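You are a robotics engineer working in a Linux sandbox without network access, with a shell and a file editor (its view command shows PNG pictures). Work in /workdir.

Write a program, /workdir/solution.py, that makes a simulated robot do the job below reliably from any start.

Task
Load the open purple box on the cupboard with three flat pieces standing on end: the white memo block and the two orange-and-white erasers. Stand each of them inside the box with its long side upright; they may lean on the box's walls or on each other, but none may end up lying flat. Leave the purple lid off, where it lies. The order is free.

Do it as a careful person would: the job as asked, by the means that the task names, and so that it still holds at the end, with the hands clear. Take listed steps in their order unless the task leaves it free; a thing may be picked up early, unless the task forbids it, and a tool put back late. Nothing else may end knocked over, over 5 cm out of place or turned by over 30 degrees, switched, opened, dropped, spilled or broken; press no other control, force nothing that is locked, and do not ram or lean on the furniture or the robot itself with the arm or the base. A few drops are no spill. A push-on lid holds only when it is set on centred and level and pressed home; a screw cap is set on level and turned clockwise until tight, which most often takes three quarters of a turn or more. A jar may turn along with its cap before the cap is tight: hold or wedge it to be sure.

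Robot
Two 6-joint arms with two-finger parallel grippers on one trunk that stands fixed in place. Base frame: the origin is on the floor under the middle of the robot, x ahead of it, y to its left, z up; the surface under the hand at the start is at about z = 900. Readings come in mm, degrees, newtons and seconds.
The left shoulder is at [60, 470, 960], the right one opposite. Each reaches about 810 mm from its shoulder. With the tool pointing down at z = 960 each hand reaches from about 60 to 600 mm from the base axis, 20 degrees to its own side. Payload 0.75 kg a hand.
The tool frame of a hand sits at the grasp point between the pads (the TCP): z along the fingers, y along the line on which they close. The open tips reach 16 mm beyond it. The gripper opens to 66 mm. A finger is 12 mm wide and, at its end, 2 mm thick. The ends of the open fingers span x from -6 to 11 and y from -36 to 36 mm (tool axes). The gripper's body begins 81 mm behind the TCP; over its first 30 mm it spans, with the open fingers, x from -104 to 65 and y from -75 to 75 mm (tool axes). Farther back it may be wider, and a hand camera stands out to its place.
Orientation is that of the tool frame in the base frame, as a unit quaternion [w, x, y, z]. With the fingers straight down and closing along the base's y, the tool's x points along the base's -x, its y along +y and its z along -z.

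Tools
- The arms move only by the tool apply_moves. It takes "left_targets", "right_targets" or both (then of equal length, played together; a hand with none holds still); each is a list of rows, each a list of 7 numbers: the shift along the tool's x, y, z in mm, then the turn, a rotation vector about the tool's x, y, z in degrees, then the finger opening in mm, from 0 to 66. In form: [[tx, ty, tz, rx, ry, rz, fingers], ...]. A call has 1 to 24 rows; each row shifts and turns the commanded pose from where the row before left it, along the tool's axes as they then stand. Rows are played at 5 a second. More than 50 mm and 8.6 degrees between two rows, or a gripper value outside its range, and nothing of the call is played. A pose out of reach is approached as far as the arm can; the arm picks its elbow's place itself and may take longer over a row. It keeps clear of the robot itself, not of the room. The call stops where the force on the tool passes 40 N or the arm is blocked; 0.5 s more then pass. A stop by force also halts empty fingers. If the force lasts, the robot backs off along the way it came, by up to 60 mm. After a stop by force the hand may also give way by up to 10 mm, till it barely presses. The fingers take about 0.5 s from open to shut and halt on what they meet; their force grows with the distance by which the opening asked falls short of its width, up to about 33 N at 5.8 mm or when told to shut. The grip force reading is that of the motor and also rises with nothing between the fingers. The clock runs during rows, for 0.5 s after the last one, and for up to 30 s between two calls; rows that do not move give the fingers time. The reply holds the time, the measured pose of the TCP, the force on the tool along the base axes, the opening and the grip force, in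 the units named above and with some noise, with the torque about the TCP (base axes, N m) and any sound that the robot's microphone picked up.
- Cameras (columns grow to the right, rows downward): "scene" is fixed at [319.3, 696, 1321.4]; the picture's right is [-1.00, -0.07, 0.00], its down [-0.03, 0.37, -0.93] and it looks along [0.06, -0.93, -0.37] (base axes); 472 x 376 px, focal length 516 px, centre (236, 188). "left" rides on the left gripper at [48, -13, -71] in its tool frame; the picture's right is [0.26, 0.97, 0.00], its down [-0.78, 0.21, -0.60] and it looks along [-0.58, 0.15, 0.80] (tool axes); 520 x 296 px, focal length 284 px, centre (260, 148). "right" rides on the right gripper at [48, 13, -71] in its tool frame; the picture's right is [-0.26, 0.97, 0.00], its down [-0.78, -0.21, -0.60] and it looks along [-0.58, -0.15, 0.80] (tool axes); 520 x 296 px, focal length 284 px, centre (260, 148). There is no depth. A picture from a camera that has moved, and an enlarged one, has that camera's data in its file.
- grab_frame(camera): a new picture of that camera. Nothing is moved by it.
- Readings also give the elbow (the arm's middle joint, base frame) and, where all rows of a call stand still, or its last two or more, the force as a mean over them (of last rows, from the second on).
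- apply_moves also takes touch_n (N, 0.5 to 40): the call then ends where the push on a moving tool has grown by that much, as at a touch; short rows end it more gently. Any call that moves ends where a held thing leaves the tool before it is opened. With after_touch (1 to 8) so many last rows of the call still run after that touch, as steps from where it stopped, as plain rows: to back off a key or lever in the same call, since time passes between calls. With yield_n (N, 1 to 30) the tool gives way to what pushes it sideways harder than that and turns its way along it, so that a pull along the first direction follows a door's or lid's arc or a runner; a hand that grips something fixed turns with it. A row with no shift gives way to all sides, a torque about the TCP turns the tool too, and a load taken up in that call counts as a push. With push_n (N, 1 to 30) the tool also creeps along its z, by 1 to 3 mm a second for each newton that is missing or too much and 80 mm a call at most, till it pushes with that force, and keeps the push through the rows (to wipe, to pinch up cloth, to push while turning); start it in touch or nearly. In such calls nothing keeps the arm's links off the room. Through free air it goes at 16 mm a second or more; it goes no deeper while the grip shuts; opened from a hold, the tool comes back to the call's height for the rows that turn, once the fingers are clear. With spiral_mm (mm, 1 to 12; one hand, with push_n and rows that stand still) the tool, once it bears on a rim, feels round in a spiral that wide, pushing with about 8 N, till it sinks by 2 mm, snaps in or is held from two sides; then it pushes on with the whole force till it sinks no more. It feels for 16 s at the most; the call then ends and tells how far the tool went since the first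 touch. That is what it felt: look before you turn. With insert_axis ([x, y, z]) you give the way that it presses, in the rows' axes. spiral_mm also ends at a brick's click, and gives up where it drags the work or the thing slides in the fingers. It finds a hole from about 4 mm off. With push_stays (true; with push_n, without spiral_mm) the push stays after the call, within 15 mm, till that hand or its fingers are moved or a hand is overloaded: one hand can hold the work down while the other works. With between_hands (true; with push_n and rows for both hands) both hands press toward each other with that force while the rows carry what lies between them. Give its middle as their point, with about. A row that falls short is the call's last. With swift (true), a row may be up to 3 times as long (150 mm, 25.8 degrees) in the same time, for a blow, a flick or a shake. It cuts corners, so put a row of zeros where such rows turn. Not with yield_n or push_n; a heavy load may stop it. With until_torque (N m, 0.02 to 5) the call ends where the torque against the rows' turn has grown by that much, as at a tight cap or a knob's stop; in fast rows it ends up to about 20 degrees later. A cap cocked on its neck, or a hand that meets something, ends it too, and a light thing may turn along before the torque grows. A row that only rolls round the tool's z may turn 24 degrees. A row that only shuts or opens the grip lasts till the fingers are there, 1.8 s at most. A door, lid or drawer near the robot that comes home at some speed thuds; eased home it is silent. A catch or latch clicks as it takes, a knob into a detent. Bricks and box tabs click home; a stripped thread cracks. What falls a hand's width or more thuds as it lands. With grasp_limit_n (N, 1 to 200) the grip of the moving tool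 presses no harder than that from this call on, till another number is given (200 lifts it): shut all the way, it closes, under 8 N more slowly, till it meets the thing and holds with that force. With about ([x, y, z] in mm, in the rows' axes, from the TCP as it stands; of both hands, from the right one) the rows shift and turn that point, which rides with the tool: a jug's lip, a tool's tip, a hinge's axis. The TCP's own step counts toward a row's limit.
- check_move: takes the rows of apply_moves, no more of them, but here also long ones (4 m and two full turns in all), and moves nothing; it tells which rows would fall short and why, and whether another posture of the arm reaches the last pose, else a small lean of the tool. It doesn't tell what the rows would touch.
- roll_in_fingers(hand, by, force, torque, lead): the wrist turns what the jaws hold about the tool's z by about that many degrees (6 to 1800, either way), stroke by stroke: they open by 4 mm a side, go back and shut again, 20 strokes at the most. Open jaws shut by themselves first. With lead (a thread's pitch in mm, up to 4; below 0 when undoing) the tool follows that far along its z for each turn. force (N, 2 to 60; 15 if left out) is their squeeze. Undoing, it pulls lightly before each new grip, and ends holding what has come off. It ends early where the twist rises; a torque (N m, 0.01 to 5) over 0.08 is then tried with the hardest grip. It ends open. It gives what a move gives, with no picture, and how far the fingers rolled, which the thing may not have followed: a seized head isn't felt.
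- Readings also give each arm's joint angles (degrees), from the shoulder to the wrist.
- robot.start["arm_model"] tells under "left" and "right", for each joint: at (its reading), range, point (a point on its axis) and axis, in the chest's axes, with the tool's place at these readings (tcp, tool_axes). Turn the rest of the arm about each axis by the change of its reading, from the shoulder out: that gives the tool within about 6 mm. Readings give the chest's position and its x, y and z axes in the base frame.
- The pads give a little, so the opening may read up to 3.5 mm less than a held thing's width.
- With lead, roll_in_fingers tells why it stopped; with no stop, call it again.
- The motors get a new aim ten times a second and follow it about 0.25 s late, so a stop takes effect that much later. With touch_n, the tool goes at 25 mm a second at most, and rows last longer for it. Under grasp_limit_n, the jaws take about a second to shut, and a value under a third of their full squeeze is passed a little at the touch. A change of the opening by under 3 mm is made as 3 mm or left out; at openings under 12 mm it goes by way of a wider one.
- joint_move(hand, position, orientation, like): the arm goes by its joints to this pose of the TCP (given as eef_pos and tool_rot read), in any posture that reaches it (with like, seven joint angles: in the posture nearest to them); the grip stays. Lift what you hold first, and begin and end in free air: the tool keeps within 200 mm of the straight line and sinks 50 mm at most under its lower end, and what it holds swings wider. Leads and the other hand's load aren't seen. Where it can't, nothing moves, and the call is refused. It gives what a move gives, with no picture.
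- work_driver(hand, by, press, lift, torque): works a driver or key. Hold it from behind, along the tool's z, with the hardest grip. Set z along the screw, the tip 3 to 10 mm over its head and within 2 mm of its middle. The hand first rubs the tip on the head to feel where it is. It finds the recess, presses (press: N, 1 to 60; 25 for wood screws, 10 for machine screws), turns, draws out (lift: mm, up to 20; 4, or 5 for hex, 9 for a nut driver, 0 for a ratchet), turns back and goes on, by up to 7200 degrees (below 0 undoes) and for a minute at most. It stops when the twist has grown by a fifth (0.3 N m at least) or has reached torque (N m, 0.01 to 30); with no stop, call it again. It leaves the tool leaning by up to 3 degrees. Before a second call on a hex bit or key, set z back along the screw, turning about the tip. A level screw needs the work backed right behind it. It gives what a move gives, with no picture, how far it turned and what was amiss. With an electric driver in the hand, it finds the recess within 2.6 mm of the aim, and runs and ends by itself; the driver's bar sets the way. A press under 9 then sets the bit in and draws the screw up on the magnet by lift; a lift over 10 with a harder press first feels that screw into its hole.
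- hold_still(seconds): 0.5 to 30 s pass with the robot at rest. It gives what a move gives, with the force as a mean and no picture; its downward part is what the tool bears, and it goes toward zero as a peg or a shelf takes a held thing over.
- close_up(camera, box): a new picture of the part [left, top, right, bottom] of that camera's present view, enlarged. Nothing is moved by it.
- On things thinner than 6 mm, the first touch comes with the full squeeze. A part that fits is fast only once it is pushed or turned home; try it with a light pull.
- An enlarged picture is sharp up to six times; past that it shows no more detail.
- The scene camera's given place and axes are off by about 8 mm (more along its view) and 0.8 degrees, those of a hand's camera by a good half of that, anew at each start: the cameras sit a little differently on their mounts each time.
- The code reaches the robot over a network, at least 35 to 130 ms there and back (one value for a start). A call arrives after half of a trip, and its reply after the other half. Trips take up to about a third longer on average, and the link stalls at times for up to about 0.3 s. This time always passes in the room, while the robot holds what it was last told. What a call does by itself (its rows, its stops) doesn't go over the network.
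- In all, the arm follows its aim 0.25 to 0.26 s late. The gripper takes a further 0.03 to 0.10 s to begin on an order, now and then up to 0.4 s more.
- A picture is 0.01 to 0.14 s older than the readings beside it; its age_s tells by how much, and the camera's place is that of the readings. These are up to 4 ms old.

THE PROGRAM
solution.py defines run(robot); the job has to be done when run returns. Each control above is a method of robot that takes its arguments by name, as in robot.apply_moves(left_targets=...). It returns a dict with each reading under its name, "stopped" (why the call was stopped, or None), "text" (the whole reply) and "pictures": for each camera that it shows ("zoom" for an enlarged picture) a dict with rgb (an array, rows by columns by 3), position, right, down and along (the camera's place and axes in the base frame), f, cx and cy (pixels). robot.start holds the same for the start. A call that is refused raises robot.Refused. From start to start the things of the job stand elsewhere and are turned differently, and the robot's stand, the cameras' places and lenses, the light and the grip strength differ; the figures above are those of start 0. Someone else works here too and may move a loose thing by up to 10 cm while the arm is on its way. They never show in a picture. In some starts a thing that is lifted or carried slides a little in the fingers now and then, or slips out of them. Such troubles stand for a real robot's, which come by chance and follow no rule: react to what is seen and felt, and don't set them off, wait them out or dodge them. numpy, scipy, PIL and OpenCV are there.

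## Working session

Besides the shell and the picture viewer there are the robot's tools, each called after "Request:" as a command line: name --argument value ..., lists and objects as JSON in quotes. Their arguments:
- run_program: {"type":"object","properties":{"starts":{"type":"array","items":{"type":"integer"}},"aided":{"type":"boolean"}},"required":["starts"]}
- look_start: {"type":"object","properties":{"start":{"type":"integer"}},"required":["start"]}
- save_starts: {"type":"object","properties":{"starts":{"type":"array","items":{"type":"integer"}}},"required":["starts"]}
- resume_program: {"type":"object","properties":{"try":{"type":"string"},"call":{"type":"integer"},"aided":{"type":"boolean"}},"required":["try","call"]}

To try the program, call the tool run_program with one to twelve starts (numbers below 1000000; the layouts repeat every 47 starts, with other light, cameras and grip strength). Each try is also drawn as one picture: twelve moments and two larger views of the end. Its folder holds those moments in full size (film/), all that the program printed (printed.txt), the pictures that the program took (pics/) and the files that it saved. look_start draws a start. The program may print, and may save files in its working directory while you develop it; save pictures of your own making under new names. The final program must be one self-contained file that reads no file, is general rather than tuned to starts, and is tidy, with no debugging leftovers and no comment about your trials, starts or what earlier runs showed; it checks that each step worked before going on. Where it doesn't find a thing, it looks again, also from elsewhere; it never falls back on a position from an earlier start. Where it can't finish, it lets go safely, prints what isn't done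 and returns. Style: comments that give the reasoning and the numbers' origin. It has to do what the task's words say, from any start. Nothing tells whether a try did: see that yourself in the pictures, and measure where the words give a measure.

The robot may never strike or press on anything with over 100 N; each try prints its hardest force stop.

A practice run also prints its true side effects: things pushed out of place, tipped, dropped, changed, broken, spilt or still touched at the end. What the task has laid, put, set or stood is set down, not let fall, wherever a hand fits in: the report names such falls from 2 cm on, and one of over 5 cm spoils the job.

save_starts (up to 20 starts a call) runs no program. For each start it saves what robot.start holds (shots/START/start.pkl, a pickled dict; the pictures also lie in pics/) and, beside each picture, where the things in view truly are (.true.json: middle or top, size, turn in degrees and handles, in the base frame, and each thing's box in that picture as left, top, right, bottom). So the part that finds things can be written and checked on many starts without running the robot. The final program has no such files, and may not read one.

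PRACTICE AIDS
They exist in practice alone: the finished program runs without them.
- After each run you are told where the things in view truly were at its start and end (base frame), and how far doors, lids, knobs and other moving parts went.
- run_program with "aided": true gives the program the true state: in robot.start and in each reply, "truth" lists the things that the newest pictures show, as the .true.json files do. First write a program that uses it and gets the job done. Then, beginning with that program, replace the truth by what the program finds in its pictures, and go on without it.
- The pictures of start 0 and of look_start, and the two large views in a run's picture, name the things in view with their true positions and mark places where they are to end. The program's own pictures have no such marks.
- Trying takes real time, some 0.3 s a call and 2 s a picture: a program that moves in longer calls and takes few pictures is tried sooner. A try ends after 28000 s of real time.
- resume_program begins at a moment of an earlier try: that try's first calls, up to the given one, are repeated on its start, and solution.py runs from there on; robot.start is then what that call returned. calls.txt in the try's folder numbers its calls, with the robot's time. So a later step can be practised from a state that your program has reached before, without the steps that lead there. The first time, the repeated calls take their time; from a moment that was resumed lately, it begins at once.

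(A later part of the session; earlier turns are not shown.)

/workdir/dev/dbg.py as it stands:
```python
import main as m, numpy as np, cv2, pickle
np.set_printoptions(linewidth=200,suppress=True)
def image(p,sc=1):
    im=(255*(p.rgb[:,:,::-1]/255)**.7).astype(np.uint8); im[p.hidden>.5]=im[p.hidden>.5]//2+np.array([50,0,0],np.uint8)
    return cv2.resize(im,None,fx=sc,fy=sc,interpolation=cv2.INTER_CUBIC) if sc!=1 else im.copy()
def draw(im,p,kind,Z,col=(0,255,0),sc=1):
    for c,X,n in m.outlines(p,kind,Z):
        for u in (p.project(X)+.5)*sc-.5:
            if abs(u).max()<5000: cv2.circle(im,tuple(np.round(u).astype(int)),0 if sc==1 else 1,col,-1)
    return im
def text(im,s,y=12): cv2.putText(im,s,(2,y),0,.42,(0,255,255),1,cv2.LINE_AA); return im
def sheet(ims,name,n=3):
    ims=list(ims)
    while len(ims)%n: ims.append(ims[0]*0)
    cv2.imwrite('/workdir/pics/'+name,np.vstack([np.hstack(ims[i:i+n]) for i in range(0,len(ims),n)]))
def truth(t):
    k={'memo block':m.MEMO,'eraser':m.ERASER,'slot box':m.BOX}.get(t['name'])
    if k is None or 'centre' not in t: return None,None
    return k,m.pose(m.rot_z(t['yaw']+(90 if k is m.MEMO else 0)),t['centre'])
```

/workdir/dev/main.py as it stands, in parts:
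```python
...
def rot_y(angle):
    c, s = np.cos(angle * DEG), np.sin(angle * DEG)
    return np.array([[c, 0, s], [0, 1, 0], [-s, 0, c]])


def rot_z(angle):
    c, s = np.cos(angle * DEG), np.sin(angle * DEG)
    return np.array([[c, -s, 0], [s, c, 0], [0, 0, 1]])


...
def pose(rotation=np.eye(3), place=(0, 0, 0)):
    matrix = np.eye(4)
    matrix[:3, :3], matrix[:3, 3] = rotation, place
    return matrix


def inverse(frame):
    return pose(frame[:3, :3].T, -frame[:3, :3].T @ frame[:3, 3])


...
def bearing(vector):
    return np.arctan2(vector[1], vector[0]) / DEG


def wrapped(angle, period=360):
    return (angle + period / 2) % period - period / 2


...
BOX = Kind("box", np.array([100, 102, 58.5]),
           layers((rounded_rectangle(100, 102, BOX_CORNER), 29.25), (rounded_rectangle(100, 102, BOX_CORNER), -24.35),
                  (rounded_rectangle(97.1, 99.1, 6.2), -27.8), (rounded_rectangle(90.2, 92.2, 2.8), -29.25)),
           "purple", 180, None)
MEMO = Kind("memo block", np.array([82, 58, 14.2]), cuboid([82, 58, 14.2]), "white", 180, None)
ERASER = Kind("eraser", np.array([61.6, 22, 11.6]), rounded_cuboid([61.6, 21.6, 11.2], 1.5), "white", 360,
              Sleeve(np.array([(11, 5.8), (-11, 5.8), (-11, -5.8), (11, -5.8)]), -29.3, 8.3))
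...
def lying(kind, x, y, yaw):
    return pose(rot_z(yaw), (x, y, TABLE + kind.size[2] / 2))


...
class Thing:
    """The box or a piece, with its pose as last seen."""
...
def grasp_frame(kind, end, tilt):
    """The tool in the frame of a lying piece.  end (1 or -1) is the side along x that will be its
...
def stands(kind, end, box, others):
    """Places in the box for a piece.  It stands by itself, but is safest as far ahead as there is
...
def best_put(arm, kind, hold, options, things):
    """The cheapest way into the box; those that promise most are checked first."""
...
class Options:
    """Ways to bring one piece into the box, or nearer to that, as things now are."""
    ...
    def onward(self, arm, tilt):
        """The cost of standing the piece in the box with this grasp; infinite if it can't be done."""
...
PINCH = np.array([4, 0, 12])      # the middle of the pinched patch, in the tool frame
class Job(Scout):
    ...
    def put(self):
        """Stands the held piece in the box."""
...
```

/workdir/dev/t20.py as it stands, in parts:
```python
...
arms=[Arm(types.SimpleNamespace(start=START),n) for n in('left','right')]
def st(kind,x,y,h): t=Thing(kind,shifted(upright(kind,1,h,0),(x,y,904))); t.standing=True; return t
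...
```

```bash
cd /workdir; cat src/c_vision.py; cat dev/wrap.py; cat dev/t21.py; cat lg.sh
```

```text
# ------------------------------------------------------------------------------------- vision

def camera_frame(shot):
    """The camera's pose as the robot reports it (x right, y down, z along the view)."""
    left, _, right = np.linalg.svd(np.array([shot["right"], shot["down"], shot["along"]]).T)
    return pose(left @ right, shot["position"])


def sample(image, pixels):
    return cv2.remap(image, pixels[..., 0].astype(np.float32), pixels[..., 1].astype(np.float32),
                     cv2.INTER_LINEAR, borderMode=cv2.BORDER_REPLICATE)


def fill_hull(mask, pixels, value=1):
    hull = cv2.convexHull(np.clip(pixels, -9000, 9000).astype(np.float32))
    cv2.fillConvexPoly(mask, np.round(hull * 8).astype(np.int32), value, shift=3)


def chroma(rgb):
    """Red and blue against green, as logarithms, which shadows hardly change; and brightness."""
    smooth = cv2.GaussianBlur(rgb, (0, 0), .8)
    logs = np.log(smooth + 4)
    return logs[..., 0] - logs[..., 1], logs[..., 2] - logs[..., 1], smooth.max(2)


class Picture:
    """A picture with a map (0 to 1) for each colour of the job, and of what is hidden."""

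    WOOD = np.array([.16, -.33])    # chroma of the cupboard under neutral light

    def __init__(self, shot, cast=None):
        self.rgb = shot["rgb"].astype(np.float32)
        self.focal = shot["f"]
        self.centre = np.array([shot["cx"], shot["cy"]]) - .5
        self.hidden = np.zeros(self.rgb.shape[:2], np.float32)
        self.joints = self.camera = None      # the arm's joints and the camera's pose, set by the arm
        red, blue, value = chroma(self.rgb)
        # The wood tells the camera's colour cast and exposure.
        wood = (red > .04) & (red < .33) & (blue < -.18) & (blue > -.55) & (value > 50)
        enough = wood.sum() > 2000
        if cast is None:
            cast = np.array([np.median(red[wood]), np.median(blue[wood])]) - self.WOOD if enough else np.zeros(2)
        self.cast = cast
        red, blue = red - cast[0], blue - cast[1]
        value = value / (np.median(value[wood]) if enough else 100)
        # White reads (-.06, -.02), orange (.65, -1.3), purple (.25, .38); shadowed white leans
        # halfway to the wood.  The fingers are under .4 of the wood's brightness.
        maps = dict(white=ramp(blue - red, -.5, -.2) * ramp(red + blue, .45, .2) * ramp(value, .15, .28),
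                    orange=ramp(red - blue, .75, 1.3) * ramp(red, .25, .45),
                    purple=ramp(red + blue, 0, .4) * ramp(blue, -.15, .1),
                    wood=ramp(red - blue, .2, .35) * ramp(red - blue, 1.1, .9) * ramp(red, .02, .08),
                    dark=ramp(value, .62, .38))
        maps["bright"] = maps["white"] * ramp(value, .55, .8)    # the memo's top, unlike grey things
        self.colour = {name: image.astype(np.float32) for name, image in maps.items()}

    def project(self, points):
        """Pixels of points given in the camera's frame."""
        return points[..., :2] / np.maximum(points[..., 2:], 1) * self.focal + self.centre

    def inside(self, pixels, margin=0):
        return ((pixels >= margin) & (pixels <= np.array(self.hidden.shape[::-1]) - 1 - margin)).all(-1)

    def shows(self, points):
        """The share of a convex solid's outline (camera's frame) that is in view and not hidden."""
        pixels = self.project(silhouette(self, points)[0])
        return (self.inside(pixels, 4) & (sample(self.hidden, pixels[None])[0] < .5)).mean()

    def lacks(self, colour, points):
        """Whether much of what is in view of a convex solid (camera's frame) is not of its colour."""
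        mask = np.zeros(self.hidden.shape, np.uint8)
        fill_hull(mask, self.project(points))
        shown = self.colour[colour][mask > self.hidden]
        return len(shown) > 1000 and shown.mean() < .7

    def hide(self, points, margin=2, window=None):
        """Marks what a convex solid (camera's frame) covers, but for a window in it."""
        mask = np.zeros(self.hidden.shape, np.uint8)
        fill_hull(mask, self.project(points))
        if window is not None:
            fill_hull(mask, self.project(window), 0)
        self.hidden = np.maximum(self.hidden, cv2.dilate(mask, np.ones((2 * margin + 1,) * 2, np.uint8)))


def along_edges(picture, starts, ends, inner):
    """Points every few pixels along edges (camera's frame), with the picture's normals that point
    away from the pixel inner."""
    first, last = picture.project(starts), picture.project(ends)
    lengths = np.linalg.norm(last - first, axis=1) + 1e-9
    normals = (last - first)[:, ::-1] * [1, -1] / lengths[:, None]
    normals *= np.sign(((first - inner) * normals).sum(1))[:, None]
    total = np.r_[0, np.cumsum(lengths)]
    marks = np.arange(1, total[-1], max(4, total[-1] / 600))
    edge = np.searchsorted(total, marks, "right") - 1
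    share = ((marks - total[edge]) / lengths[edge])[:, None]
    near, far = starts[edge], ends[edge]
    share = share / far[:, 2:] / ((1 - share) / near[:, 2:] + share / far[:, 2:])   # perspective
    return near + share * (far - near), normals[edge]


def silhouette(picture, points):
    pixels = picture.project(points)
    ring = points[cv2.convexHull(pixels.astype(np.float32), returnPoints=False).ravel()]
    return along_edges(picture, ring, np.roll(ring, -1, 0), pixels.mean(0))


def outlines(picture, kind, seen):
    """(colour, points, normals) of each outline that the thing shows at the pose seen."""
    points, normals = silhouette(picture, carry(seen, kind.hull))
    if kind.sleeve is None:
        return [(kind.colour, points, normals)]
    section, start, end = kind.sleeve
    along = carry(inverse(seen), points)[:, 0]
    bare = (along < start - .5) | (along > end + 1)
    found = [(kind.colour, points[bare], normals[bare])]
    # The sleeve's outline is the border of those of its faces that look towards the camera.
    count = len(section)
    rings = [carry(seen, np.c_[np.full(count, x), section]) for x in (start, end)]
    step = np.roll(section, -1, 0) - section
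    facing = ((inverse(seen)[1:3, 3] - section) * step[:, ::-1] * [1, -1]).sum(1) > 0
    faces, rims = np.flatnonzero(facing), np.flatnonzero(facing != np.roll(facing, 1))
    if len(faces):
        starts = np.vstack([rings[0][faces], rings[1][faces], rings[0][rims]])
        ends = np.vstack([rings[0][(faces + 1) % count], rings[1][(faces + 1) % count], rings[1][rims]])
        found.append(("orange", *along_edges(picture, starts, ends, picture.project(starts).mean(0))))
    return found


def find_edges(picture, colour, points, normals, reach):
    """Where the colour ends, within reach pixels along each normal.  Returns the places, which of
    them were found, and which could have been (in view and not hidden)."""
    pixels = picture.project(points)
    steps = np.arange(-reach - 3, reach + 4.)
    lines = pixels[:, None] + normals[:, None] * steps[:, None]
    at = np.arange(3, len(steps) - 3)

    def fall(profile):
        sums = np.cumsum(np.concatenate([0 * profile[:, :1], profile], 1), 1)
        return (sums[:, at] - sums[:, at - 3] - sums[:, at + 4] + sums[:, at + 1]) / 3

    # Plain contrast counts too where the colour goes on, as before the grey wall; and anywhere near
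    # the outline, since a shadowed face takes on the wood's hue.
    shade = sample(picture.colour[colour], lines)
    tangents = normals[:, None, ::-1] * [1, -1]
    logs = np.log(sum(sample(picture.rgb, lines + aside * tangents) for aside in (-2, 0, 2)) + 24)
    change = np.linalg.norm(fall(logs), axis=2)
    drop = fall(shade) + .45 * np.maximum(ramp(change, .03, .16) * shade[:, -3:].mean(1, keepdims=True),
                                          ramp(change, .05, .25) * (reach <= 4))
    best = np.argmax(drop * (1 - .3 * (steps[at] / (reach + .1)) ** 2), 1)
    edges = pixels + normals * steps[at][best][:, None]
    # To a fraction of a pixel: how much of a short line across the edge has the inner colour.
    across = np.arange(-3.5, 3.6, .5)[:, None]
    for _ in range(2):
        line = sample(picture.rgb, edges[:, None] + normals[:, None] * across)
        outer = line[:, -3:].mean(1)
        contrast = line[:, :3].mean(1) - outer
        strength = (contrast ** 2).sum(1) + 1e-6
        share = np.clip(((line[:, 2:-2] - outer[:, None]) * contrast[:, None]).sum(2) / strength[:, None], -.2, 1.2)
        edges = edges + normals * np.clip((share.mean(1) - .5) * 5.5, -1.5, 1.5)[:, None]

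    def in_view(places):
        covered = sample(picture.hidden, places[:, None] + normals[:, None] * across[::7]).max(1)
        return picture.inside(places, 4) & (covered < .5)

    visible = in_view(pixels)
    return edges, visible & in_view(edges) & (drop[np.arange(len(best)), best] > .35) & (strength > 80), visible


# seen: the thing's pose in the camera's frame; weight: the inverse covariance of a change of it;
# match: the share of its visible outline that lies on an edge; shown: the share that is visible.
Fit = namedtuple("Fit", "seen weight match shown")


def convincing(fit, match, shown):
    return fit is not None and fit.match > match and fit.shown > shown


def best_fit(fits):
    return max(fits, key=lambda fit: fit.match if fit else 0)


def fit_outline(picture, trace, guess, spread, reaches):
    """Moves the outlines trace(pose) onto the picture's edges, narrowing the search pass by pass.
    spread is the covariance of the guess.  Returns None if hardly any edge is found."""
    seen, prior = guess, np.linalg.inv(spread)
    for reach in reaches:
        parts = [(points, normals, *find_edges(picture, colour, points, normals, reach))
                 for colour, points, normals in trace(seen) if len(points)]
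        if not parts:
            return None
        points, normals, edges, found, visible = (np.concatenate(column) for column in zip(*parts))
        if found.sum() < 8:
            return None
        own, normals, edges = carry(inverse(seen), points[found]), normals[found], edges[found]
        for _ in range(3):
            points = carry(seen, own)
            miss = ((edges - picture.project(points)) * normals).sum(1)
            depth = points[:, 2:]
            slope = np.c_[normals, -(normals * points[:, :2]).sum(1) / depth[:, 0]] * picture.focal / depth
            slope = np.c_[slope, np.cross(points - seen[:3, 3], slope) * DEG]
            # An edge point is good to .3 px, but neighbours err alike: count twenty at the most.
            trust = min(1, 20 / len(miss)) / .3 ** 2 / (1 + (miss / max(.5, reach / 4)) ** 2)
            weight = slope.T @ (slope * trust[:, None])
            pull = slope.T @ (trust * miss) - prior @ difference(seen, guess)
            seen = nudged(seen, np.linalg.solve(weight + prior, pull))
    # On an edge means within a pixel, or within the .3 mm to which the models are true.
    on_edge = np.abs(miss) < max(1, .3 * picture.focal / np.median(depth))
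    return Fit(seen, weight, on_edge.sum() / visible.sum(), visible.mean())


def fit_thing(picture, kind, guess, spread, slack):
    """Fits a thing whose guessed outline may be up to slack mm off."""
    first = np.clip(slack * picture.focal / guess[2, 3], 3, 40)
    reaches = np.round(np.geomspace(first, 2, 7)).astype(int)
    return fit_outline(picture, lambda seen: outlines(picture, kind, seen), guess, spread, [reaches[0], *reaches])


def fit_mount(picture, mount, opening):
    """The camera's pose in the tool frame, from where the fingertips are in its picture."""
    def trace(tool):
        for side in (-1, 1):
            points, normals = silhouette(picture, carry(tool, finger(side, opening)))
            tip = carry(inverse(tool), points)[:, 2] > -18      # farther back the wedge is not true
            yield "dark", points[tip], normals[tip]

    # The description gives about 4 mm and half a degree for the mount's error.  So near the lens that
    # is many pixels, and the fingers' own shading can catch a fit, so it is begun from all round.
    spread, reaches = np.diag([4, 4, 4, .5, .5, .5]) ** 2, (25, 20, 12, 8, 5, 3, 3, 2)
    fit = best_fit(fit_outline(picture, trace, shifted(inverse(mount), shift), spread, reaches)
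                   for shift in itertools.product((0, -8, 8), repeat=3))
    return inverse(fit.seen) if convincing(fit, .9, .7) else None


class Overhead:
    """A picture redrawn on a level plane as seen from above, where a thing has one size everywhere."""

    def __init__(self, picture, height, low, high, cell):
        self.picture, self.height, self.low, self.cell = picture, height, np.array(low, float), cell
        xs, ys = np.meshgrid(*(np.arange(a, b, cell) for a, b in zip(low, high)))
        points = carry(inverse(picture.camera), np.dstack([xs, ys, np.full(xs.shape, height)]))
        self.pixels = picture.project(points)
        self.known = (picture.inside(self.pixels) & (points[..., 2] > 20)
                      & (sample(picture.hidden, self.pixels) < .5))

    def colour(self, name, unknown):
        return np.where(self.known, sample(self.picture.colour[name], self.pixels), unknown).astype(np.float32)

    def cells(self, points):
        """Where points appear on the plane, looking from the camera."""
        eye = self.picture.camera[:3, 3]
        rays = points - eye
        return (eye[:2] + rays[:, :2] * (self.height - eye[2]) / np.minimum(rays[:, 2:], -1) - self.low) / self.cell

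    def scores(self, kind, end, place):
        """How well the thing, looking as it would at place, fits each cell: (score, yaw) maps.
        The score is the share of its colours inside its outline less that just outside."""
        middle = self.cells(resting(kind, end, *place, 0)[None, :3, 3])[0]
        solids = [(self.colour("bright" if kind is MEMO and not end else kind.colour, .4), kind.hull)]
        if kind.sleeve:
            section, first, last = kind.sleeve
            solids.append((self.colour("orange", .4), layers((section, first), (section, last))[:, [2, 0, 1]]))
        yaws, maps = np.arange(0, 90 if kind is BOX else kind.symmetry, 10), []
        for yaw in yaws:
            drawn = [self.cells(carry(resting(kind, end, *place, yaw), points)) - middle for _, points in solids]
            half = min(int(np.abs(drawn[0]).max()) + 4, 60)
            stencil = np.zeros((2 * half + 1,) * 2, np.uint8)
            for label, cells in enumerate(drawn, 1):
                fill_hull(stencil, cells + half, label)
            border = (cv2.dilate(stencil, np.ones((5, 5), np.uint8)) > 0) & (stencil == 0)
            border = border / max(border.sum(), 1)
            maps.append(sum(cv2.filter2D(colour, -1, (stencil == label) / np.count_nonzero(stencil) - border,
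                                         borderType=cv2.BORDER_REPLICATE)
                            for label, (colour, _) in enumerate(solids, 1)))
        return np.max(maps, 0), yaws[np.argmax(maps, 0)]


def search(picture, kind, low, high, end=0):
    """Poses between the corners low and high where the thing may rest on the cupboard, best first."""
    height, length = resting(kind, end, 0, 0, 0)[2, 3], kind.size[0]
    cell = length / 25
    plan = Overhead(picture, height, np.subtract(low, length), np.add(high, length), cell)
    if not plan.known.any():
        return []
    score, _ = plan.scores(kind, end, plan.low + np.argwhere(plan.known).mean(0)[::-1] * cell)
    found = []
    for _ in range(4):
        _, best, _, spot = cv2.minMaxLoc(score)
        if best < .25:
            break
        cv2.circle(score, spot, 12, -1, -1)
        # How much of its sides a thing shows depends on where it is, so score it again there.
        place = plan.low + np.array(spot) * cell
        near = Overhead(picture, height, place - 1.8 * length, place + 1.8 * length, cell)
        local, yaws = near.scores(kind, end, place)
        around = np.zeros(local.shape, np.uint8)
        cv2.circle(around, (len(local) // 2,) * 2, 10, 1, -1)
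        _, best, _, spot = cv2.minMaxLoc(local, around)
        place = near.low + np.array(spot) * cell
        if best > .35 and all(np.linalg.norm(place - other[:2, 3]) > kind.size[1] for _, other in found):
            found.append((best, resting(kind, end, *place, yaws[spot[::-1]])))
    return [place for _, place in sorted(found, key=lambda entry: -entry[0])]


class Chart:
    """Where the cupboard's top is bare wood, by the vote of several pictures."""

    CELL = 3

    def __init__(self, pictures):
        plans = [Overhead(picture, TABLE, *AREA, self.CELL) for picture in pictures]
        wood, views = sum(plan.colour("wood", 0) for plan in plans), sum(plan.known for plan in plans)
        self.bare = cv2.medianBlur((wood > .6 * np.maximum(views, 1)).astype(np.uint8), 5)
        # The whole top is the hull of the largest bare patch.
        _, labels = cv2.connectedComponents(self.bare)
        self.top = np.zeros_like(self.bare)
        if labels.any():
            fill_hull(self.top, np.argwhere(labels == np.bincount(labels[labels > 0]).argmax())[:, ::-1])

    def depth_in(self, mask, points):
        """How far points lie inside one of the two maps."""
        cells = (points[None, :, :2] - AREA[0]) / self.CELL
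        return sample(cv2.distanceTransform(mask, cv2.DIST_L2, 3), cells)[0] * self.CELL

    def is_on_top(self, place):
        return self.depth_in(self.top, place[None, :3, 3])[0] > 10

    def clear_under(self, piece):
        """The wood that a piece and its shadow hide is bare once it is gone."""
        corners = carry(piece.pose, cuboid(piece.kind.size + 24))
        fill_hull(self.bare, (corners[:, :2] - AREA[0]) / self.CELL)

    def refuges(self, place):
        """Shifts from place, the best first, to where a piece could fall without harm: it may
        tumble a hand's width, and should neither go over an edge nor land on anything."""
        shifts = np.array(list(itertools.product(range(-160, 161, 20), range(-160, 161, 20), [0])))
        inside, room = self.depth_in(self.top, place + shifts), self.depth_in(self.bare, place + shifts)
        worth = np.minimum(inside, 150) + np.minimum(room, 70) / 2 - np.linalg.norm(shifts, axis=1) / 4
        order = np.argsort(-worth)
        return shifts[order[:np.flatnonzero(~shifts[order].any(1))[0]]]      # those better than staying

    def is_bare(self, points):
        """Whether all under the hull of these points is."""
        cells = (points[:, :2] - AREA[0]) / self.CELL
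        mask = np.zeros_like(self.bare)
        fill_hull(mask, cells)
        return (cells > 0).all() and (cells < self.bare.shape[::-1]).all() and self.bare[mask > 0].all()

    def has_room(self, kind, place):
        """Whether a piece can be laid there, with 18 mm all round for the fingers."""
        return self.is_bare(carry(place, cuboid(kind.size + 36)))


"dev wrapper: runs main with logging"
import sys,pickle,time,traceback,numpy as np
sys.path.insert(0,'/workdir/dev')
import main as m, dbg, cv2
LOG=open('log.txt','w'); state={'t':0,'truth':None,'n':0,'calls':0}; PICS=[]; FITS=[]; SENDS=[]
def log(*a): print('[%d %.0f]'%(state['calls'],state['t']),*a,file=LOG,flush=True)
r1=lambda v:np.round(v,1)
def P(M): return '%s yaw %.1f tilt %.1f'%(r1(M[:3,3]),m.bearing(M[:,0]),np.degrees(np.arccos(np.clip(M[2,2],-1,1))))
class Proxy:
    def __init__(s,r): s.r=r; s.start=r.start; s.Refused=r.Refused
    def __getattr__(s,n):
        f=getattr(s.r,n)
        def g(**k):
            x=f(**k); state['calls']+=1; state['t']=x.get('time_s',state['t']); state['reply']=x
            if x.get('truth'): state['truth']=x['truth']
            if x.get('stopped'): log('STOP',x['text'][:600])
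            if n in('apply_moves','joint_move'):
                ex=[l for l in x['text'].split('\n') if l and 'joints allow' not in l and not l.startswith(('left_','right_','time_s','chest'))]
                if ex and ex!=state.get('ex'): log('  text',' | '.join(ex)[:300]); state['ex']=ex
            for p in (x.get('pictures') or {}).values(): state['shot']=p
            return x
        return g
def hook(obj,name,after=None,before=None):
    f=getattr(obj,name)
    def g(*a,**k):
        if before: before(*a,**k)
        t=time.process_time()
        try: r=f(*a,**k)
        except m.Trouble as e:
            if not getattr(e,'told',0): log('TROUBLE in',name,e); e.told=1
            raise
        state['dt']=time.process_time()-t
        if after: after(r,*a,**k)
        return r
    setattr(obj,name,g)
def tr():
    T=state['truth']; T=T.get('things',T) if isinstance(T,dict) else T
    return ' '.join('%s%s t%s;'%(t['name'][:1],str([int(v) for v in t['centre']]).replace(' ',''),t.get('tilt')) for t in T or [] if t['name'] in('eraser','memo block') and 'centre' in t)
def onpic(p,arm,*a,**k):
    p.id=len(PICS); p.call=state['calls']
    for q in PICS[-6:-4]:
        if 'pic' in q: q['hidden']=q.pop('pic').hidden>.5
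    PICS.append(dict(shot=state['shot'],arm=arm.name,cast=p.cast,joints=p.joints,camera=p.camera,mount=arm.mount,width=arm.width,truth=state['truth'],call=state['calls'],pic=p))
def onfit(f,p,kind,guess,spread,slack):
    FITS.append(dict(id=p.id,kind=kind.name,guess=guess,spread=spread,slack=slack,fit=f and tuple(f)))
def install():
    hook(m.Arm,'picture',onpic); hook(m,'fit_thing',onfit)
    hook(m.Arm,'settle',lambda r,a,t,*x,**k: log('  settle' if r else 'SETTLE FAILED',a.name,r1(m.difference(a.tool(),t))))
    hook(m.Arm,'move',lambda r,a,t,*x,**k: log('  move',a.name,r1(t[:3,3]),'err',r1(m.difference(a.tool(),t)),'q',np.round(a.joints),'F',state['reply'][a.name+'_ft_force']))
    hook(m.Arm,'swing',lambda r,a,q: log('  swing',a.name,r1(a.tool()[:3,3]),'q',np.round(a.joints),'dq',r1(a.joints-q)))
    hook(m.Arm,'jump',lambda r,a,q: log('  jump',a.name,r1(a.tool()[:3,3]),'q',np.round(a.joints),'dq',r1(a.joints-q)))
    hook(m.Arm,'grip',lambda r,a,o,**k: log('  grip',a.name,o,a.width,state['reply'][a.name+'_finger_force']))
    def b(s,a,p,t,f): state['c0']=s.cost; state['p0']=t.pose
    hook(m.Survey,'add',lambda r,s,a,p,t,f: log(' seen#%d'%p.id,a.name,t.kind.name,'%.2f/%.2f'%(f.match,f.shown),'spot',t.spot,'dc %.1f'%(s.cost-state['c0']),P(t.pose),'d',r1(m.difference(t.pose,state['p0'])[:3])),b)
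    hook(m.Job,'look',lambda r,j,a,t,**k: r or log('LOOK FAILED #%d'%(len(PICS)-1),t.kind.name))
    hook(m.Job,'calibrate',lambda r,j,a: log('calibrated' if a.calibrated else 'NOT CALIBRATED',a.name,r1(a.errors)))
    hook(m.Job,'find_mount',lambda r,j,a: log('mount',a.name,r1(m.difference(a.mount,a.reported_mount))))
    hook(m.Job,'pick',None,lambda j,p,pl,*x: log('PICK',p.kind.name,pl.arm.name,pl.end,pl.tilt,'cost %.1f'%pl.cost))
    def sb(a,c,**k): state['s0']=(a.joints.copy(),a.command.copy())
    hook(m.Arm,'send',lambda r,a,c,**k: SENDS.append((state['calls'],a.name,*state['s0'],np.array(c),a.joints.copy(),a.lag_errors.copy())),sb)
    import extra; extra.install(m,hook,log,state,PICS,FITS,tr,P)
def run(robot,fn=None):
    install()
    try: (fn or m.run)(Proxy(robot))
    except Exception: log(traceback.format_exc()); traceback.print_exc(limit=-2,file=sys.stdout)
    for p in PICS:
        if 'pic' in p: p['hidden']=p.pop('pic').hidden>.5
    pickle.dump(dict(pics=PICS,fits=FITS,sends=SENDS,start=dict(robot.start)),open('log.pkl','wb'))
    print('done t',state['t'],'calls',state['calls'])
"dead ends in far boxes with sagging holds"
from t20 import *
import sys,time
def sim(seed):
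    g=np.random.default_rng(seed); arm=arms[1]
    d,b=g.uniform(690,750),g.uniform(25,45); box=Thing(BOX,lying(BOX,*(arm.shoulder[:2]+d*rot_z(b)[:2,0]),g.uniform(0,90)))
    standing=[]; out=['%d d%.0f skew%.0f'%(seed,d,wrapped(bearing(box.pose[:,0])-b,90))]; t0=time.time()
    for kind in(ERASER,ERASER,MEMO):
        o=Options([arm],Thing(kind,np.eye(4)),box,standing); c,tilt=min((o.onward(arm,t),t) for t in range(20,50,5))
        if c==np.inf: out.append('DEAD'); break
        for tries in range(5):
            sag=g.uniform(3,16) if g.random()<.5 else g.normal(0,1)
            hold=pose(rot_y(sag),PINCH-rot_y(sag)@PINCH+(g.normal(0,1),0,g.normal(0,1)+max(0,sag)/4))@inverse(grasp_frame(kind,1,tilt))
            t1=time.time(); p=best_put(arm,kind,hold,stands(kind,1,box,standing),[box]+standing)
            if p: break
            out.append('x%.0f'%sag)
        else: out.append('NOPUT'); break
        rel=rot_z(-b)@(p.stand.place-box.pose)[:3,3]
        out.append('| t%d c%.1f sag%.0f c%.1f (%.0f,%.0f)h%.0f %.1fs'%(tilt,c,sag,p.cost,*rel[:2],p.stand.heading-b,time.time()-t1))
        standing.append(st(kind,*p.stand.place[:2,3],p.stand.heading))
    print(*out,'%.0fs'%(time.time()-t0),flush=True)
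if __name__=='__main__':
    for s in range(int(sys.argv[1]),int(sys.argv[2])): sim(s)
#!/bin/sh
# high-level lines of the logs
for r in "$@"; do for d in /workdir/runs/$r; do echo "== $(basename $d)"; grep -E '^\[[0-9]+ [0-9]+\] [^ ]|^Traceback|Error' $d/log.txt | grep -vE '\] (mount|calibrated) |lacks#[0-9]+ False' | cut -c1-${W:-190}; done; done
```

```bash
cd /workdir; W=170 ./lg.sh '043_start253' | head -60; cat dev/extra.py; cat dev/t20.py; cat dev/sub.py
```

```text
== 043_start253
[132 127] PICK eraser right -1 35 cost 5.6
[153 158] hoist [[362.0, -165.0, 958.0], [422.0, -165.0, 958.0], [422.0, -165.0, 1038.0]] 0.0s
[158 163] hold#61 True 0.93/0.66 [ 6.9 -0.2  8.6  0.8 13.6 -0.1] at [ 443.7 -151.  1011. ] yaw -149.9 tilt 13.8 w 20.7 
[163 172] hold#64 True 0.98/0.81 [-0.2 -0.   2.8 -0.2  3.1  0.2] at [ 676.4 -193.1 1018.5] yaw -142.1 tilt 93.0 w 20.9 
[185 191] lowered [-0.7 -0.2  1.6  0.  -0.3  0.1]
[185 191] let go [661.6 -79.8 936.4] yaw -170.4 tilt 90.2 q [30. 59.]
[194 199] PUT done 
[226 230] PICK memo block left 1 20 cost 0.0
[241 262] hoist [[374.0, 82.0, 960.0], [414.0, 82.0, 960.0], [414.0, 82.0, 1040.0]] 0.0s
[246 266] LAY [423.3  99.5 919.6]
[246 266] hoist [[425.0, 101.0, 960.0], [465.0, 181.0, 960.0], [465.0, 181.0, 1040.0]] 0.1s
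[250 274] hold#101 True 0.99/0.82 [ 0.9 -0.   2.4  0.1  4.4 -0. ] at [ 442.7  162.2 1026.3] yaw -140.2 tilt 4.8 w 57.0 
[258 286] lowered [-0.8  0.  -4.5 -0.4  0.1  0.3]
[258 286] let go [400.4  80.8 906. ] yaw -139.8 tilt 4.0 q [63. 86.]
[298 324] PICK memo block right -1 25 cost 1.3
[321 366] hoist [[374.0, 60.0, 961.0], [434.0, -0.0, 961.0], [434.0, -0.0, 1041.0]] 0.0s
[331 380] hold#126 True 0.99/0.81 [-5.3 -0.2  5.7  0.6  3.1 -0.2] at [ 597.8 -133.3 1024.6] yaw -133.9 tilt 91.1 w 57.0 
[351 396] STOP time_s: 396.0
[351 396] TROUBLE in send the right arm stopped in row 4 (right hand): the force on the tool passed its limit at 40 N (the readings are from after the stop); the commande
[353 398] STOP time_s: 398.0
[353 398] TROUBLE in send the right arm stopped in row 1 (right hand): the force on the tool passed its limit at 40 N (the readings are from after the stop); the commande
[360 405] inched right [-3.7 -1.   0.2 -0.2  0.5  0.3]
[361 407] lowered [-0.8  0.1  0.   0.6 -0.5  0.2]
[361 407] let go [702.9 -52.7 945. ] yaw 28.4 tilt 88.7 q [37. 28.]
[370 415] PUT done 
[402 447] RECOVER 
[438 490] RECOVER 
[480 543] RECOVER 
[516 587] RECOVER 
[558 639] RECOVER 
[594 686] RECOVER 
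import numpy as np
def install(m,hook,log,state,PICS,FITS,tr,P):
    r1=lambda v:np.round(v,1)
    def chb(j): state['h0']=j.load.hold
    def ch(ok,j):
        a,p,h=j.load[:3]; d=m.difference(h,state['h0']); f=FITS[-1]['fit']
        big=np.abs(m.carry(h,p.kind.hull)-m.carry(state['h0'],p.kind.hull)).max()>2.5
        log(('' if big or not ok else ' ')+'hold#%d'%(len(PICS)-1),ok,f and '%.2f/%.2f'%f[2:4],r1(d),'at',P(a.tool()@h),'w',a.width,tr())
    hook(m.Job,'check_hold',ch,chb)
    hook(m.Job,'seen_standing',lambda r,j,a,p: log((' ' if r else '')+'standing#%d'%(len(PICS)-1),r,p.kind.name[:4],FITS[-1]['fit'] and '%.2f/%.2f'%FITS[-1]['fit'][2:4],r1(p.pose[:3,3]),'lean %.0f'%np.degrees(np.arccos(abs(p.pose[2,0])))))
    hook(m.Job,'put',lambda r,j: log('PUT done',tr()))
    hook(m.Job,'let_go',None,lambda j,o: log('let go',P(j.load.arm.tool()@j.load.hold),'q',np.round(j.load.arm.joints[[2,4]])))
    hook(m.Job,'lay',None,lambda j,pl: log('LAY',r1(pl.grasp[:3,3])))
    hook(m.Job,'draw',lambda r,j,p,pl: log('drawn',P(p.pose)),lambda j,p,pl: log('DRAW',P(p.pose),'->',r1(pl.place[:2,3]),'open %.0f'%pl.opening))
    hook(m.Job,'recover',None,lambda j: log('RECOVER',tr()))
    import cv2
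    hook(m.Job,'make_chart',lambda r,j: cv2.imwrite('chart%d.png'%state['calls'],j.chart.bare*255))

    hook(m.Job,'lower',lambda r,j,s,d: log('lowered' if r else 'BLOCKED',r1(m.difference(j.load.arm.tool(),d))))
    hook(m.Job,'inspect',lambda r,j,p: log('inspected, unseen',[x.kind.name for x in r]))
    hook(m.Job,'find_box',None,lambda j,a: log('FIND BOX'))
    hook(m.Picture,'lacks',lambda r,p,c,x: log('lacks#%d'%(len(PICS)-1),r))
    hook(m.Arm,'inch',lambda r,a,p: log('inched',a.name,r1(m.difference(a.tool(),a.tool(p[-1])))))
    hook(m.Job,'hoist',lambda r,j,p: log('hoist',[np.round(t[:3,3]).tolist() for t in r],'%.1fs'%state['dt']))
    mode=open('/workdir/dev/mode.txt').read().split()
    if 'press' in mode:
        t0=m.touches; m.touches=lambda a,p:[t for t in t0(a,p) if not t.hooked]
    if 'boxmove' in mode:
        g=np.random.default_rng(); v0=m.Job.aim_into_box; seen=set()
        def aim(j):
            if id(j.load.piece) not in seen:
                seen.add(id(j.load.piece))
                for i in range(50):
                    d=m.rot_z(g.uniform(0,360))[:,0]*g.uniform(50,100); c=j.box.pose[:3,3]
                    ch=m.pose(place=c+d)@m.pose(m.rot_z(g.uniform(-20,20)))@m.pose(place=-c)
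                    if d[0]<25: break
                for t in [j.box]+j.standing(): t.pose=ch@t.pose
                j.survey.spots=j.survey.spots+[np.r_[j.box.pose[:2,3],m.bearing(j.box.pose[:,0])]]; j.box.spot=None
                j.survey.spots=j.survey.spots[:-1]
                log('FAKE BOX',P(j.box.pose))
            return v0(j)
        m.Job.aim_into_box=aim
    hook(m.Job,'seen_fallen',lambda r,j,a,p: log('fallen#%d'%(len(PICS)-1),r,FITS[-1]['fit'] and '%.2f/%.2f'%FITS[-1]['fit'][2:4],P(p.pose)))
    if 'topple' in mode:
        # lets an eraser go leaning backwards, to practise fetching it out again
        l0=m.Job.let_go; count=[0]; which=int(mode[mode.index('topple')+1])
        def lg(j,o):
            a,p,h,_=j.load; T=a.tool()@h
            if p.kind.name=='eraser' and abs(T[2,0])>.9:
                count[0]+=1
                if count[0]==which:
                    f=m.rot_z(m.bearing(a.tool()[:,2])); foot=T[:3,3]-(0,0,31)
                    R=m.pose(place=foot+(0,0,1.5)-3*f[:,0])@m.pose(f@m.rot_y(-15)@f.T)@m.pose(place=-foot)
                    t=a.tool(); a.move(m.shifted(t,(0,0,4)),3); a.move(R@t,3); log('TOPPLING')
                    l0(j,o); a.rest(); p.pose=T; a.move(m.shifted(t,(0,0,3)),3); return
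            l0(j,o)
        m.Job.let_go=lg
"why puts fail"
from dbg import *
import types,collections,itertools
from main import *
START=pickle.load(open('../shots/0/start.pkl','rb'))
arms=[Arm(types.SimpleNamespace(start=START),n) for n in('left','right')]
def st(kind,x,y,h): t=Thing(kind,shifted(upright(kind,1,h,0),(x,y,904))); t.standing=True; return t
def why(arm,kind,hold,stand,things,margin=1):
    down, bend = stand.place @ inverse(hold), 5 + 7 * margin
    if arm.solve(down,bend) is None: return 'down'
    forward = rot_z(stand.heading)[:, 0]; rise = np.array([0, 0, BOX.size[2] - BOX_FLOOR + 13])
    off = arm.within_reach(shifted(down, (0, 0, 22)), bend); ready = arm.within_reach(shifted(down, rise + (0, 0, 20) - 75 * forward))
    for setback in (12, 24, 36, 48):
        entry = shifted(down, rise - setback * forward); way = way_through(ready, entry, down)
        if any(arm.solve(tool, bend) is None for tool in way): continue
        lim=1+1.5*margin
        if clearance([down], release_for(kind), things[:1])<lim: return 'hand-box at down'
        if clearance([down], release_for(kind), things)<lim: return 'hand-piece at down'
        if clearance(way_through(down, off, entry), release_for(kind), things)<lim: return 'leaving'
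        if clearance(way, kind.size[1], things[:1], (kind, hold))<lim: return 'way box sb%d'%setback
        if clearance(way, kind.size[1], things, (kind, hold))<lim: return 'way piece sb%d'%setback
        return 'OK'
    return 'way reach'
if __name__=='__main__':
  for name,box,others in [('253',Thing(BOX,lying(BOX,684.4,-71.8,60.5)),[st(ERASER,658.8,-81.5,23)]),('260',Thing(BOX,lying(BOX,668.4,-92.9,158.7)),[st(ERASER,692.1,-92.4,42)]),('253e',Thing(BOX,lying(BOX,684.4,-71.8,60.5)),[])]:
    S=stands(ERASER,1,box,others); print(name,len(S))
    for tilt in range(15,55,5):
        hold=inverse(grasp_frame(ERASER,1,tilt)); b=best_put(arms[1],ERASER,hold,S,[box]+others)
        print(' ',tilt,b and ('%.1f'%b.cost,np.round((b.stand.place-box.pose)[:2,3]),round(b.stand.heading)),dict(collections.Counter(why(arms[1],ERASER,hold,s,[box]+others) for s in S)))
def sub(p,old,new,n=1):
    p='/workdir/src/'+p; s=open(p).read(); assert s.count(old)==n,(p,old,s.count(old)); open(p,'w').write(s.replace(old,new))
def cut(p,a,b):
    s=open('/workdir/src/'+p).read(); i=s.index(a); return s[i:s.index(b,i)]
```

```bash
cd /workdir/dev; cat > t22.py <<'EOF'
"how often the retake rule fires, and whether it prevents dead ends"
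from t20 import *
import sys,time
def sim(seed,lo,hi,rule):
    g=np.random.default_rng(seed); arm=arms[1]
    d,b=g.uniform(lo,hi),g.uniform(25,45); box=Thing(BOX,lying(BOX,*(arm.shoulder[:2]+d*rot_z(b)[:2,0]),g.uniform(0,90)))
    standing=[]; out=['%d d%.0f skew%.0f'%(seed,d,wrapped(bearing(box.pose[:,0])-b,90))]; t0=time.time(); retakes=0
    for kind in(ERASER,ERASER,MEMO):
        o=Options([arm],Thing(kind,np.eye(4)),box,standing); c,tilt=min((o.onward(arm,t),t) for t in range(20,50,5))
        if c==np.inf: out.append('DEAD'); break
        for tries in range(6):
            sag=g.uniform(3,17) if g.random()<.6 else g.normal(0,1)
            hold=pose(rot_y(sag),PINCH-rot_y(sag)@PINCH+(g.normal(0,1),0,g.normal(0,1)+max(0,sag)/3))@inverse(grasp_frame(kind,1,tilt))
            p=best_put(arm,kind,hold,stands(kind,1,box,standing),[box]+standing); ideal=o.put(arm,tilt)
            if p and rule and len(standing)<2 and p.cost>ideal.cost+3*(1+retakes):
                retakes+=1; out.append('R%.0f:%.1f'%(sag,p.cost-ideal.cost)); continue
            if p: break
            out.append('x%.0f'%sag)
        else: out.append('NOPUT'); break
        rel=rot_z(-b)@(p.stand.place-box.pose)[:3,3]
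        out.append('| t%d c%.1f sag%.0f +%.1f (%.0f,%.0f)h%.0f'%(tilt,c,sag,p.cost-ideal.cost,*rel[:2],p.stand.heading-b))
        standing.append(st(kind,*p.stand.place[:2,3],p.stand.heading))
    print(*out,'%.0fs'%(time.time()-t0),flush=True)
if __name__=='__main__':
    for s in range(int(sys.argv[1]),int(sys.argv[2])): sim(s,float(sys.argv[3]),float(sys.argv[4]),1)
EOF
(OMP_NUM_THREADS=1 timeout 500 python3 t22.py 0 20 690 750 > /tmp/a.txt &  OMP_NUM_THREADS=1 timeout 500 python3 t22.py 100 120 600 700 > /tmp/b.txt; wait); cat /tmp/a.txt /tmp/b.txt
```

```text
0 d728 skew-27 R14:4.5 | t35 c3.1 sag-1 +-0.1 (20,16)h-7 | t35 c4.6 sag15 +4.7 (-10,-16)h-12 | t30 c1.7 sag15 +2.0 (-22,7)h-17 16s
1 d721 skew-31 | t35 c2.7 sag1 +0.1 (21,14)h-11 | t35 c4.4 sag11 +-0.3 (5,18)h-6 | t30 c2.0 sag8 +0.2 (-22,11)h-26 17s
2 d706 skew42 | t35 c2.3 sag11 +0.4 (17,22)h12 | t35 c2.7 sag7 +-0.4 (15,-24)h-18 | t35 c2.1 sag9 +0.0 (-8,-1)h7 16s
3 d695 skew42 | t35 c1.5 sag4 +0.7 (23,-12)h17 | t35 c2.5 sag13 +0.5 (13,27)h27 | t35 c1.1 sag9 +0.1 (0,0)h17 15s
4 d747 skew-37 R12:7.5 R15:13.5 | t35 c8.1 sag9 +6.0 (-10,-8)h-7 DEAD 11s
5 d738 skew5 | t35 c4.0 sag4 +-0.4 (7,-19)h-10 | t35 c4.3 sag4 +0.5 (4,19)h10 | t25 c0.7 sag9 +1.6 (-16,-1)h5 16s
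6 d722 skew1 | t30 c1.9 sag17 +0.5 (5,19)h6 | t35 c3.6 sag13 +0.4 (-0,-23)h-14 | t30 c-0.1 sag0 +0.2 (33,-2)h-4 18s
7 d728 skew27 | t35 c3.0 sag7 +0.2 (8,-17)h7 | t35 c5.3 sag-0 +-0.3 (-4,19)h32 | t25 c1.1 sag7 +1.7 (-20,-10)h27 16s
8 d710 skew-16 | t30 c1.3 sag-2 +1.3 (31,-18)h-16 | t35 c1.4 sag4 +-0.2 (13,-12)h-11 | t30 c0.4 sag6 +0.0 (-1,0)h-16 14s
9 d742 skew24 | t35 c5.5 sag1 +-0.3 (19,-17)h4 | t35 c6.4 sag-0 +0.3 (1,-18)h4 | t30 c2.2 sag3 +0.0 (-23,-10)h24 14s
10 d747 skew-45 | t30 c6.5 sag10 +1.0 (5,19)h10 | t35 c9.1 sag0 +0.4 (18,-16)h5 | t25 c2.7 sag11 +1.1 (-13,-1)h5 15s
11 d698 skew19 | t35 c1.0 sag5 +-0.6 (28,26)h14 | t35 c1.0 sag16 +0.8 (0,19)h14 | t35 c0.9 sag12 +0.2 (-10,-4)h19 17s
12 d705 skew-27 | t35 c1.4 sag8 +-0.2 (14,16)h-7 | t35 c3.2 sag16 +0.4 (2,-19)h-12 | t35 c1.3 sag4 +0.0 (-14,7)h-27 17s
13 d742 skew31 | t30 c5.6 sag4 +-1.4 (26,-15)h6 R16:3.9 | t30 c5.1 sag-0 +1.4 (5,-8)h16 | t30 c2.1 sag10 +1.5 (-13,-1)h6 17s
14 d740 skew31 | t30 c5.3 sag-0 +0.6 (29,12)h6 | t30 c4.3 sag1 +-1.1 (16,-15)h11 | t30 c2.0 sag12 +2.1 (-16,-2)h6 14s
15 d732 skew-10 | t35 c2.8 sag11 +1.8 (3,19)h10 | t35 c4.4 sag9 +0.3 (4,-19)h-10 | t25 c0.3 sag1 +0.2 (34,-6)h-10 15s
16 d724 skew-25 | t35 c2.5 sag12 +1.9 (2,19)h10 | t35 c5.2 sag-1 +0.1 (-8,-16)h-30 | t25 c0.1 sag-0 +0.2 (30,-8)h-15 17s
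17 d741 skew22 | t35 c5.1 sag6 +0.9 (6,-17)h7 | t35 c6.7 sag-0 +1.5 (-7,17)h32 | t25 c1.3 sag17 +2.9 (-22,-5)h12 16s
18 d714 skew-14 | t30 c1.5 sag17 +0.8 (2,-19)h-14 | t35 c3.2 sag10 +-0.3 (6,23)h6 | t25 c-0.7 sag1 +-0.4 (34,-9)h-14 16s
19 d715 skew-19 | t30 c1.8 sag7 +-0.6 (28,-23)h-9 | t35 c1.4 sag7 +0.2 (11,17)h-4 | t30 c1.4 sag9 +0.0 (-15,5)h-19 15s
100 d683 skew-11 | t35 c0.8 sag17 +-0.5 (15,-21)h-11 | t35 c1.9 sag1 +-0.5 (21,22)h9 | t35 c0.5 sag12 +0.0 (-4,1)h-11 17s
101 d694 skew38 | t35 c1.3 sag7 +-0.6 (19,28)h23 | t35 c1.7 sag17 +1.0 (6,-18)h3 | t35 c2.1 sag-2 +0.0 (-21,-17)h38 16s
102 d616 skew37 | t35 c0.3 sag13 +-2.3 (37,9)h42 | t40 c0.5 sag17 +-2.1 (10,-37)h-48 | t35 c-1.0 sag14 +0.0 (14,11)h37 19s
103 d631 skew-13 | t40 c0.3 sag1 +-0.2 (30,-25)h-13 | t40 c0.6 sag-2 +0.8 (38,10)h-13 | t35 c-0.9 sag-1 +0.0 (17,-4)h-13 16s
104 d684 skew-19 | t35 c0.9 sag8 +-2.0 (27,-26)h-14 | t35 c0.8 sag12 +-1.2 (9,-22)h-19 | t35 c0.3 sag14 +0.0 (-2,1)h-19 16s
105 d664 skew-36 | t35 c0.7 sag9 +-1.8 (19,-32)h-31 | t35 c0.8 sag12 +-1.4 (2,-24)h-36 | t30 c-1.2 sag1 +0.1 (23,22)h44 17s
106 d698 skew-15 | t35 c1.0 sag17 +0.7 (2,-19)h-15 | t35 c3.1 sag8 +-0.4 (17,14)h-15 | t35 c0.9 sag17 +1.0 (-14,2)h-10 18s
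107 d665 skew11 | t35 c0.4 sag-2 +-0.1 (36,-2)h11 | t35 c1.1 sag-0 +-0.4 (18,-6)h11 | t35 c0.1 sag4 +0.0 (1,0)h11 16s
108 d686 skew-27 | t30 c0.9 sag6 +-0.5 (27,-24)h-27 | t35 c1.5 sag1 +-0.2 (11,-16)h-27 | t30 c0.2 sag9 +0.0 (1,-0)h-27 15s
109 d654 skew26 | t35 c0.4 sag11 +-2.3 (24,31)h26 | t35 c0.7 sag11 +-1.4 (40,-4)h21 | t35 c-0.9 sag14 +0.0 (14,7)h26 18s
110 d693 skew29 | t30 c1.2 sag6 +-1.0 (23,30)h24 | t35 c1.0 sag2 +0.5 (5,23)h29 | t30 c0.4 sag4 +0.0 (-2,-1)h29 18s
111 d615 skew17 | t40 c0.3 sag0 +-0.3 (36,2)h17 | t40 c0.8 sag-1 +-0.4 (-4,-38)h-68 | t35 c-1.1 sag-1 +0.0 (18,6)h17 18s
112 d612 skew30 | t35 c0.3 sag4 +-0.8 (10,-36)h-60 | t40 c0.4 sag7 +-1.2 (21,33)h30 | t30 c-1.0 sag-0 +0.0 (10,-17)h-60 17s
113 d607 skew-15 | t40 c0.3 sag1 +-0.7 (31,-18)h-15 | t35 c1.1 sag4 +-0.2 (-3,37)h65 | t35 c-0.9 sag1 +0.0 (18,-6)h-20 19s
114 d673 skew11 | t35 c0.5 sag1 +-0.2 (38,-11)h11 | t35 c0.8 sag15 +-0.7 (21,22)h11 | t35 c-0.3 sag11 +0.0 (7,1)h11 16s
115 d670 skew12 | t35 c0.5 sag0 +-0.3 (38,-10)h12 | t35 c0.7 sag6 +-1.2 (31,25)h12 | t35 c-0.9 sag9 +0.0 (17,4)h12 17s
116 d617 skew44 | t35 c0.3 sag-0 +-0.5 (18,-32)h-46 | t40 c0.3 sag7 +-1.8 (13,37)h44 | t35 c-1.1 sag16 +0.0 (14,-14)h-46 18s
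117 d688 skew26 | t30 c1.0 sag10 +-1.9 (24,29)h21 | t35 c1.0 sag6 +0.3 (6,23)h26 | t35 c0.4 sag3 +0.0 (-2,-1)h26 15s
118 d693 skew-19 | t35 c1.0 sag10 +-0.1 (17,17)h-4 | t35 c2.2 sag1 +-0.1 (3,-25)h-39 | t35 c0.9 sag0 +0.0 (-9,3)h-19 14s
119 d696 skew34 | t35 c1.2 sag14 +0.5 (12,22)h14 | t35 c2.2 sag11 +-0.3 (8,-22)h-21 | t35 c2.5 sag-1 +0.0 (-16,-1)h4 14s
```

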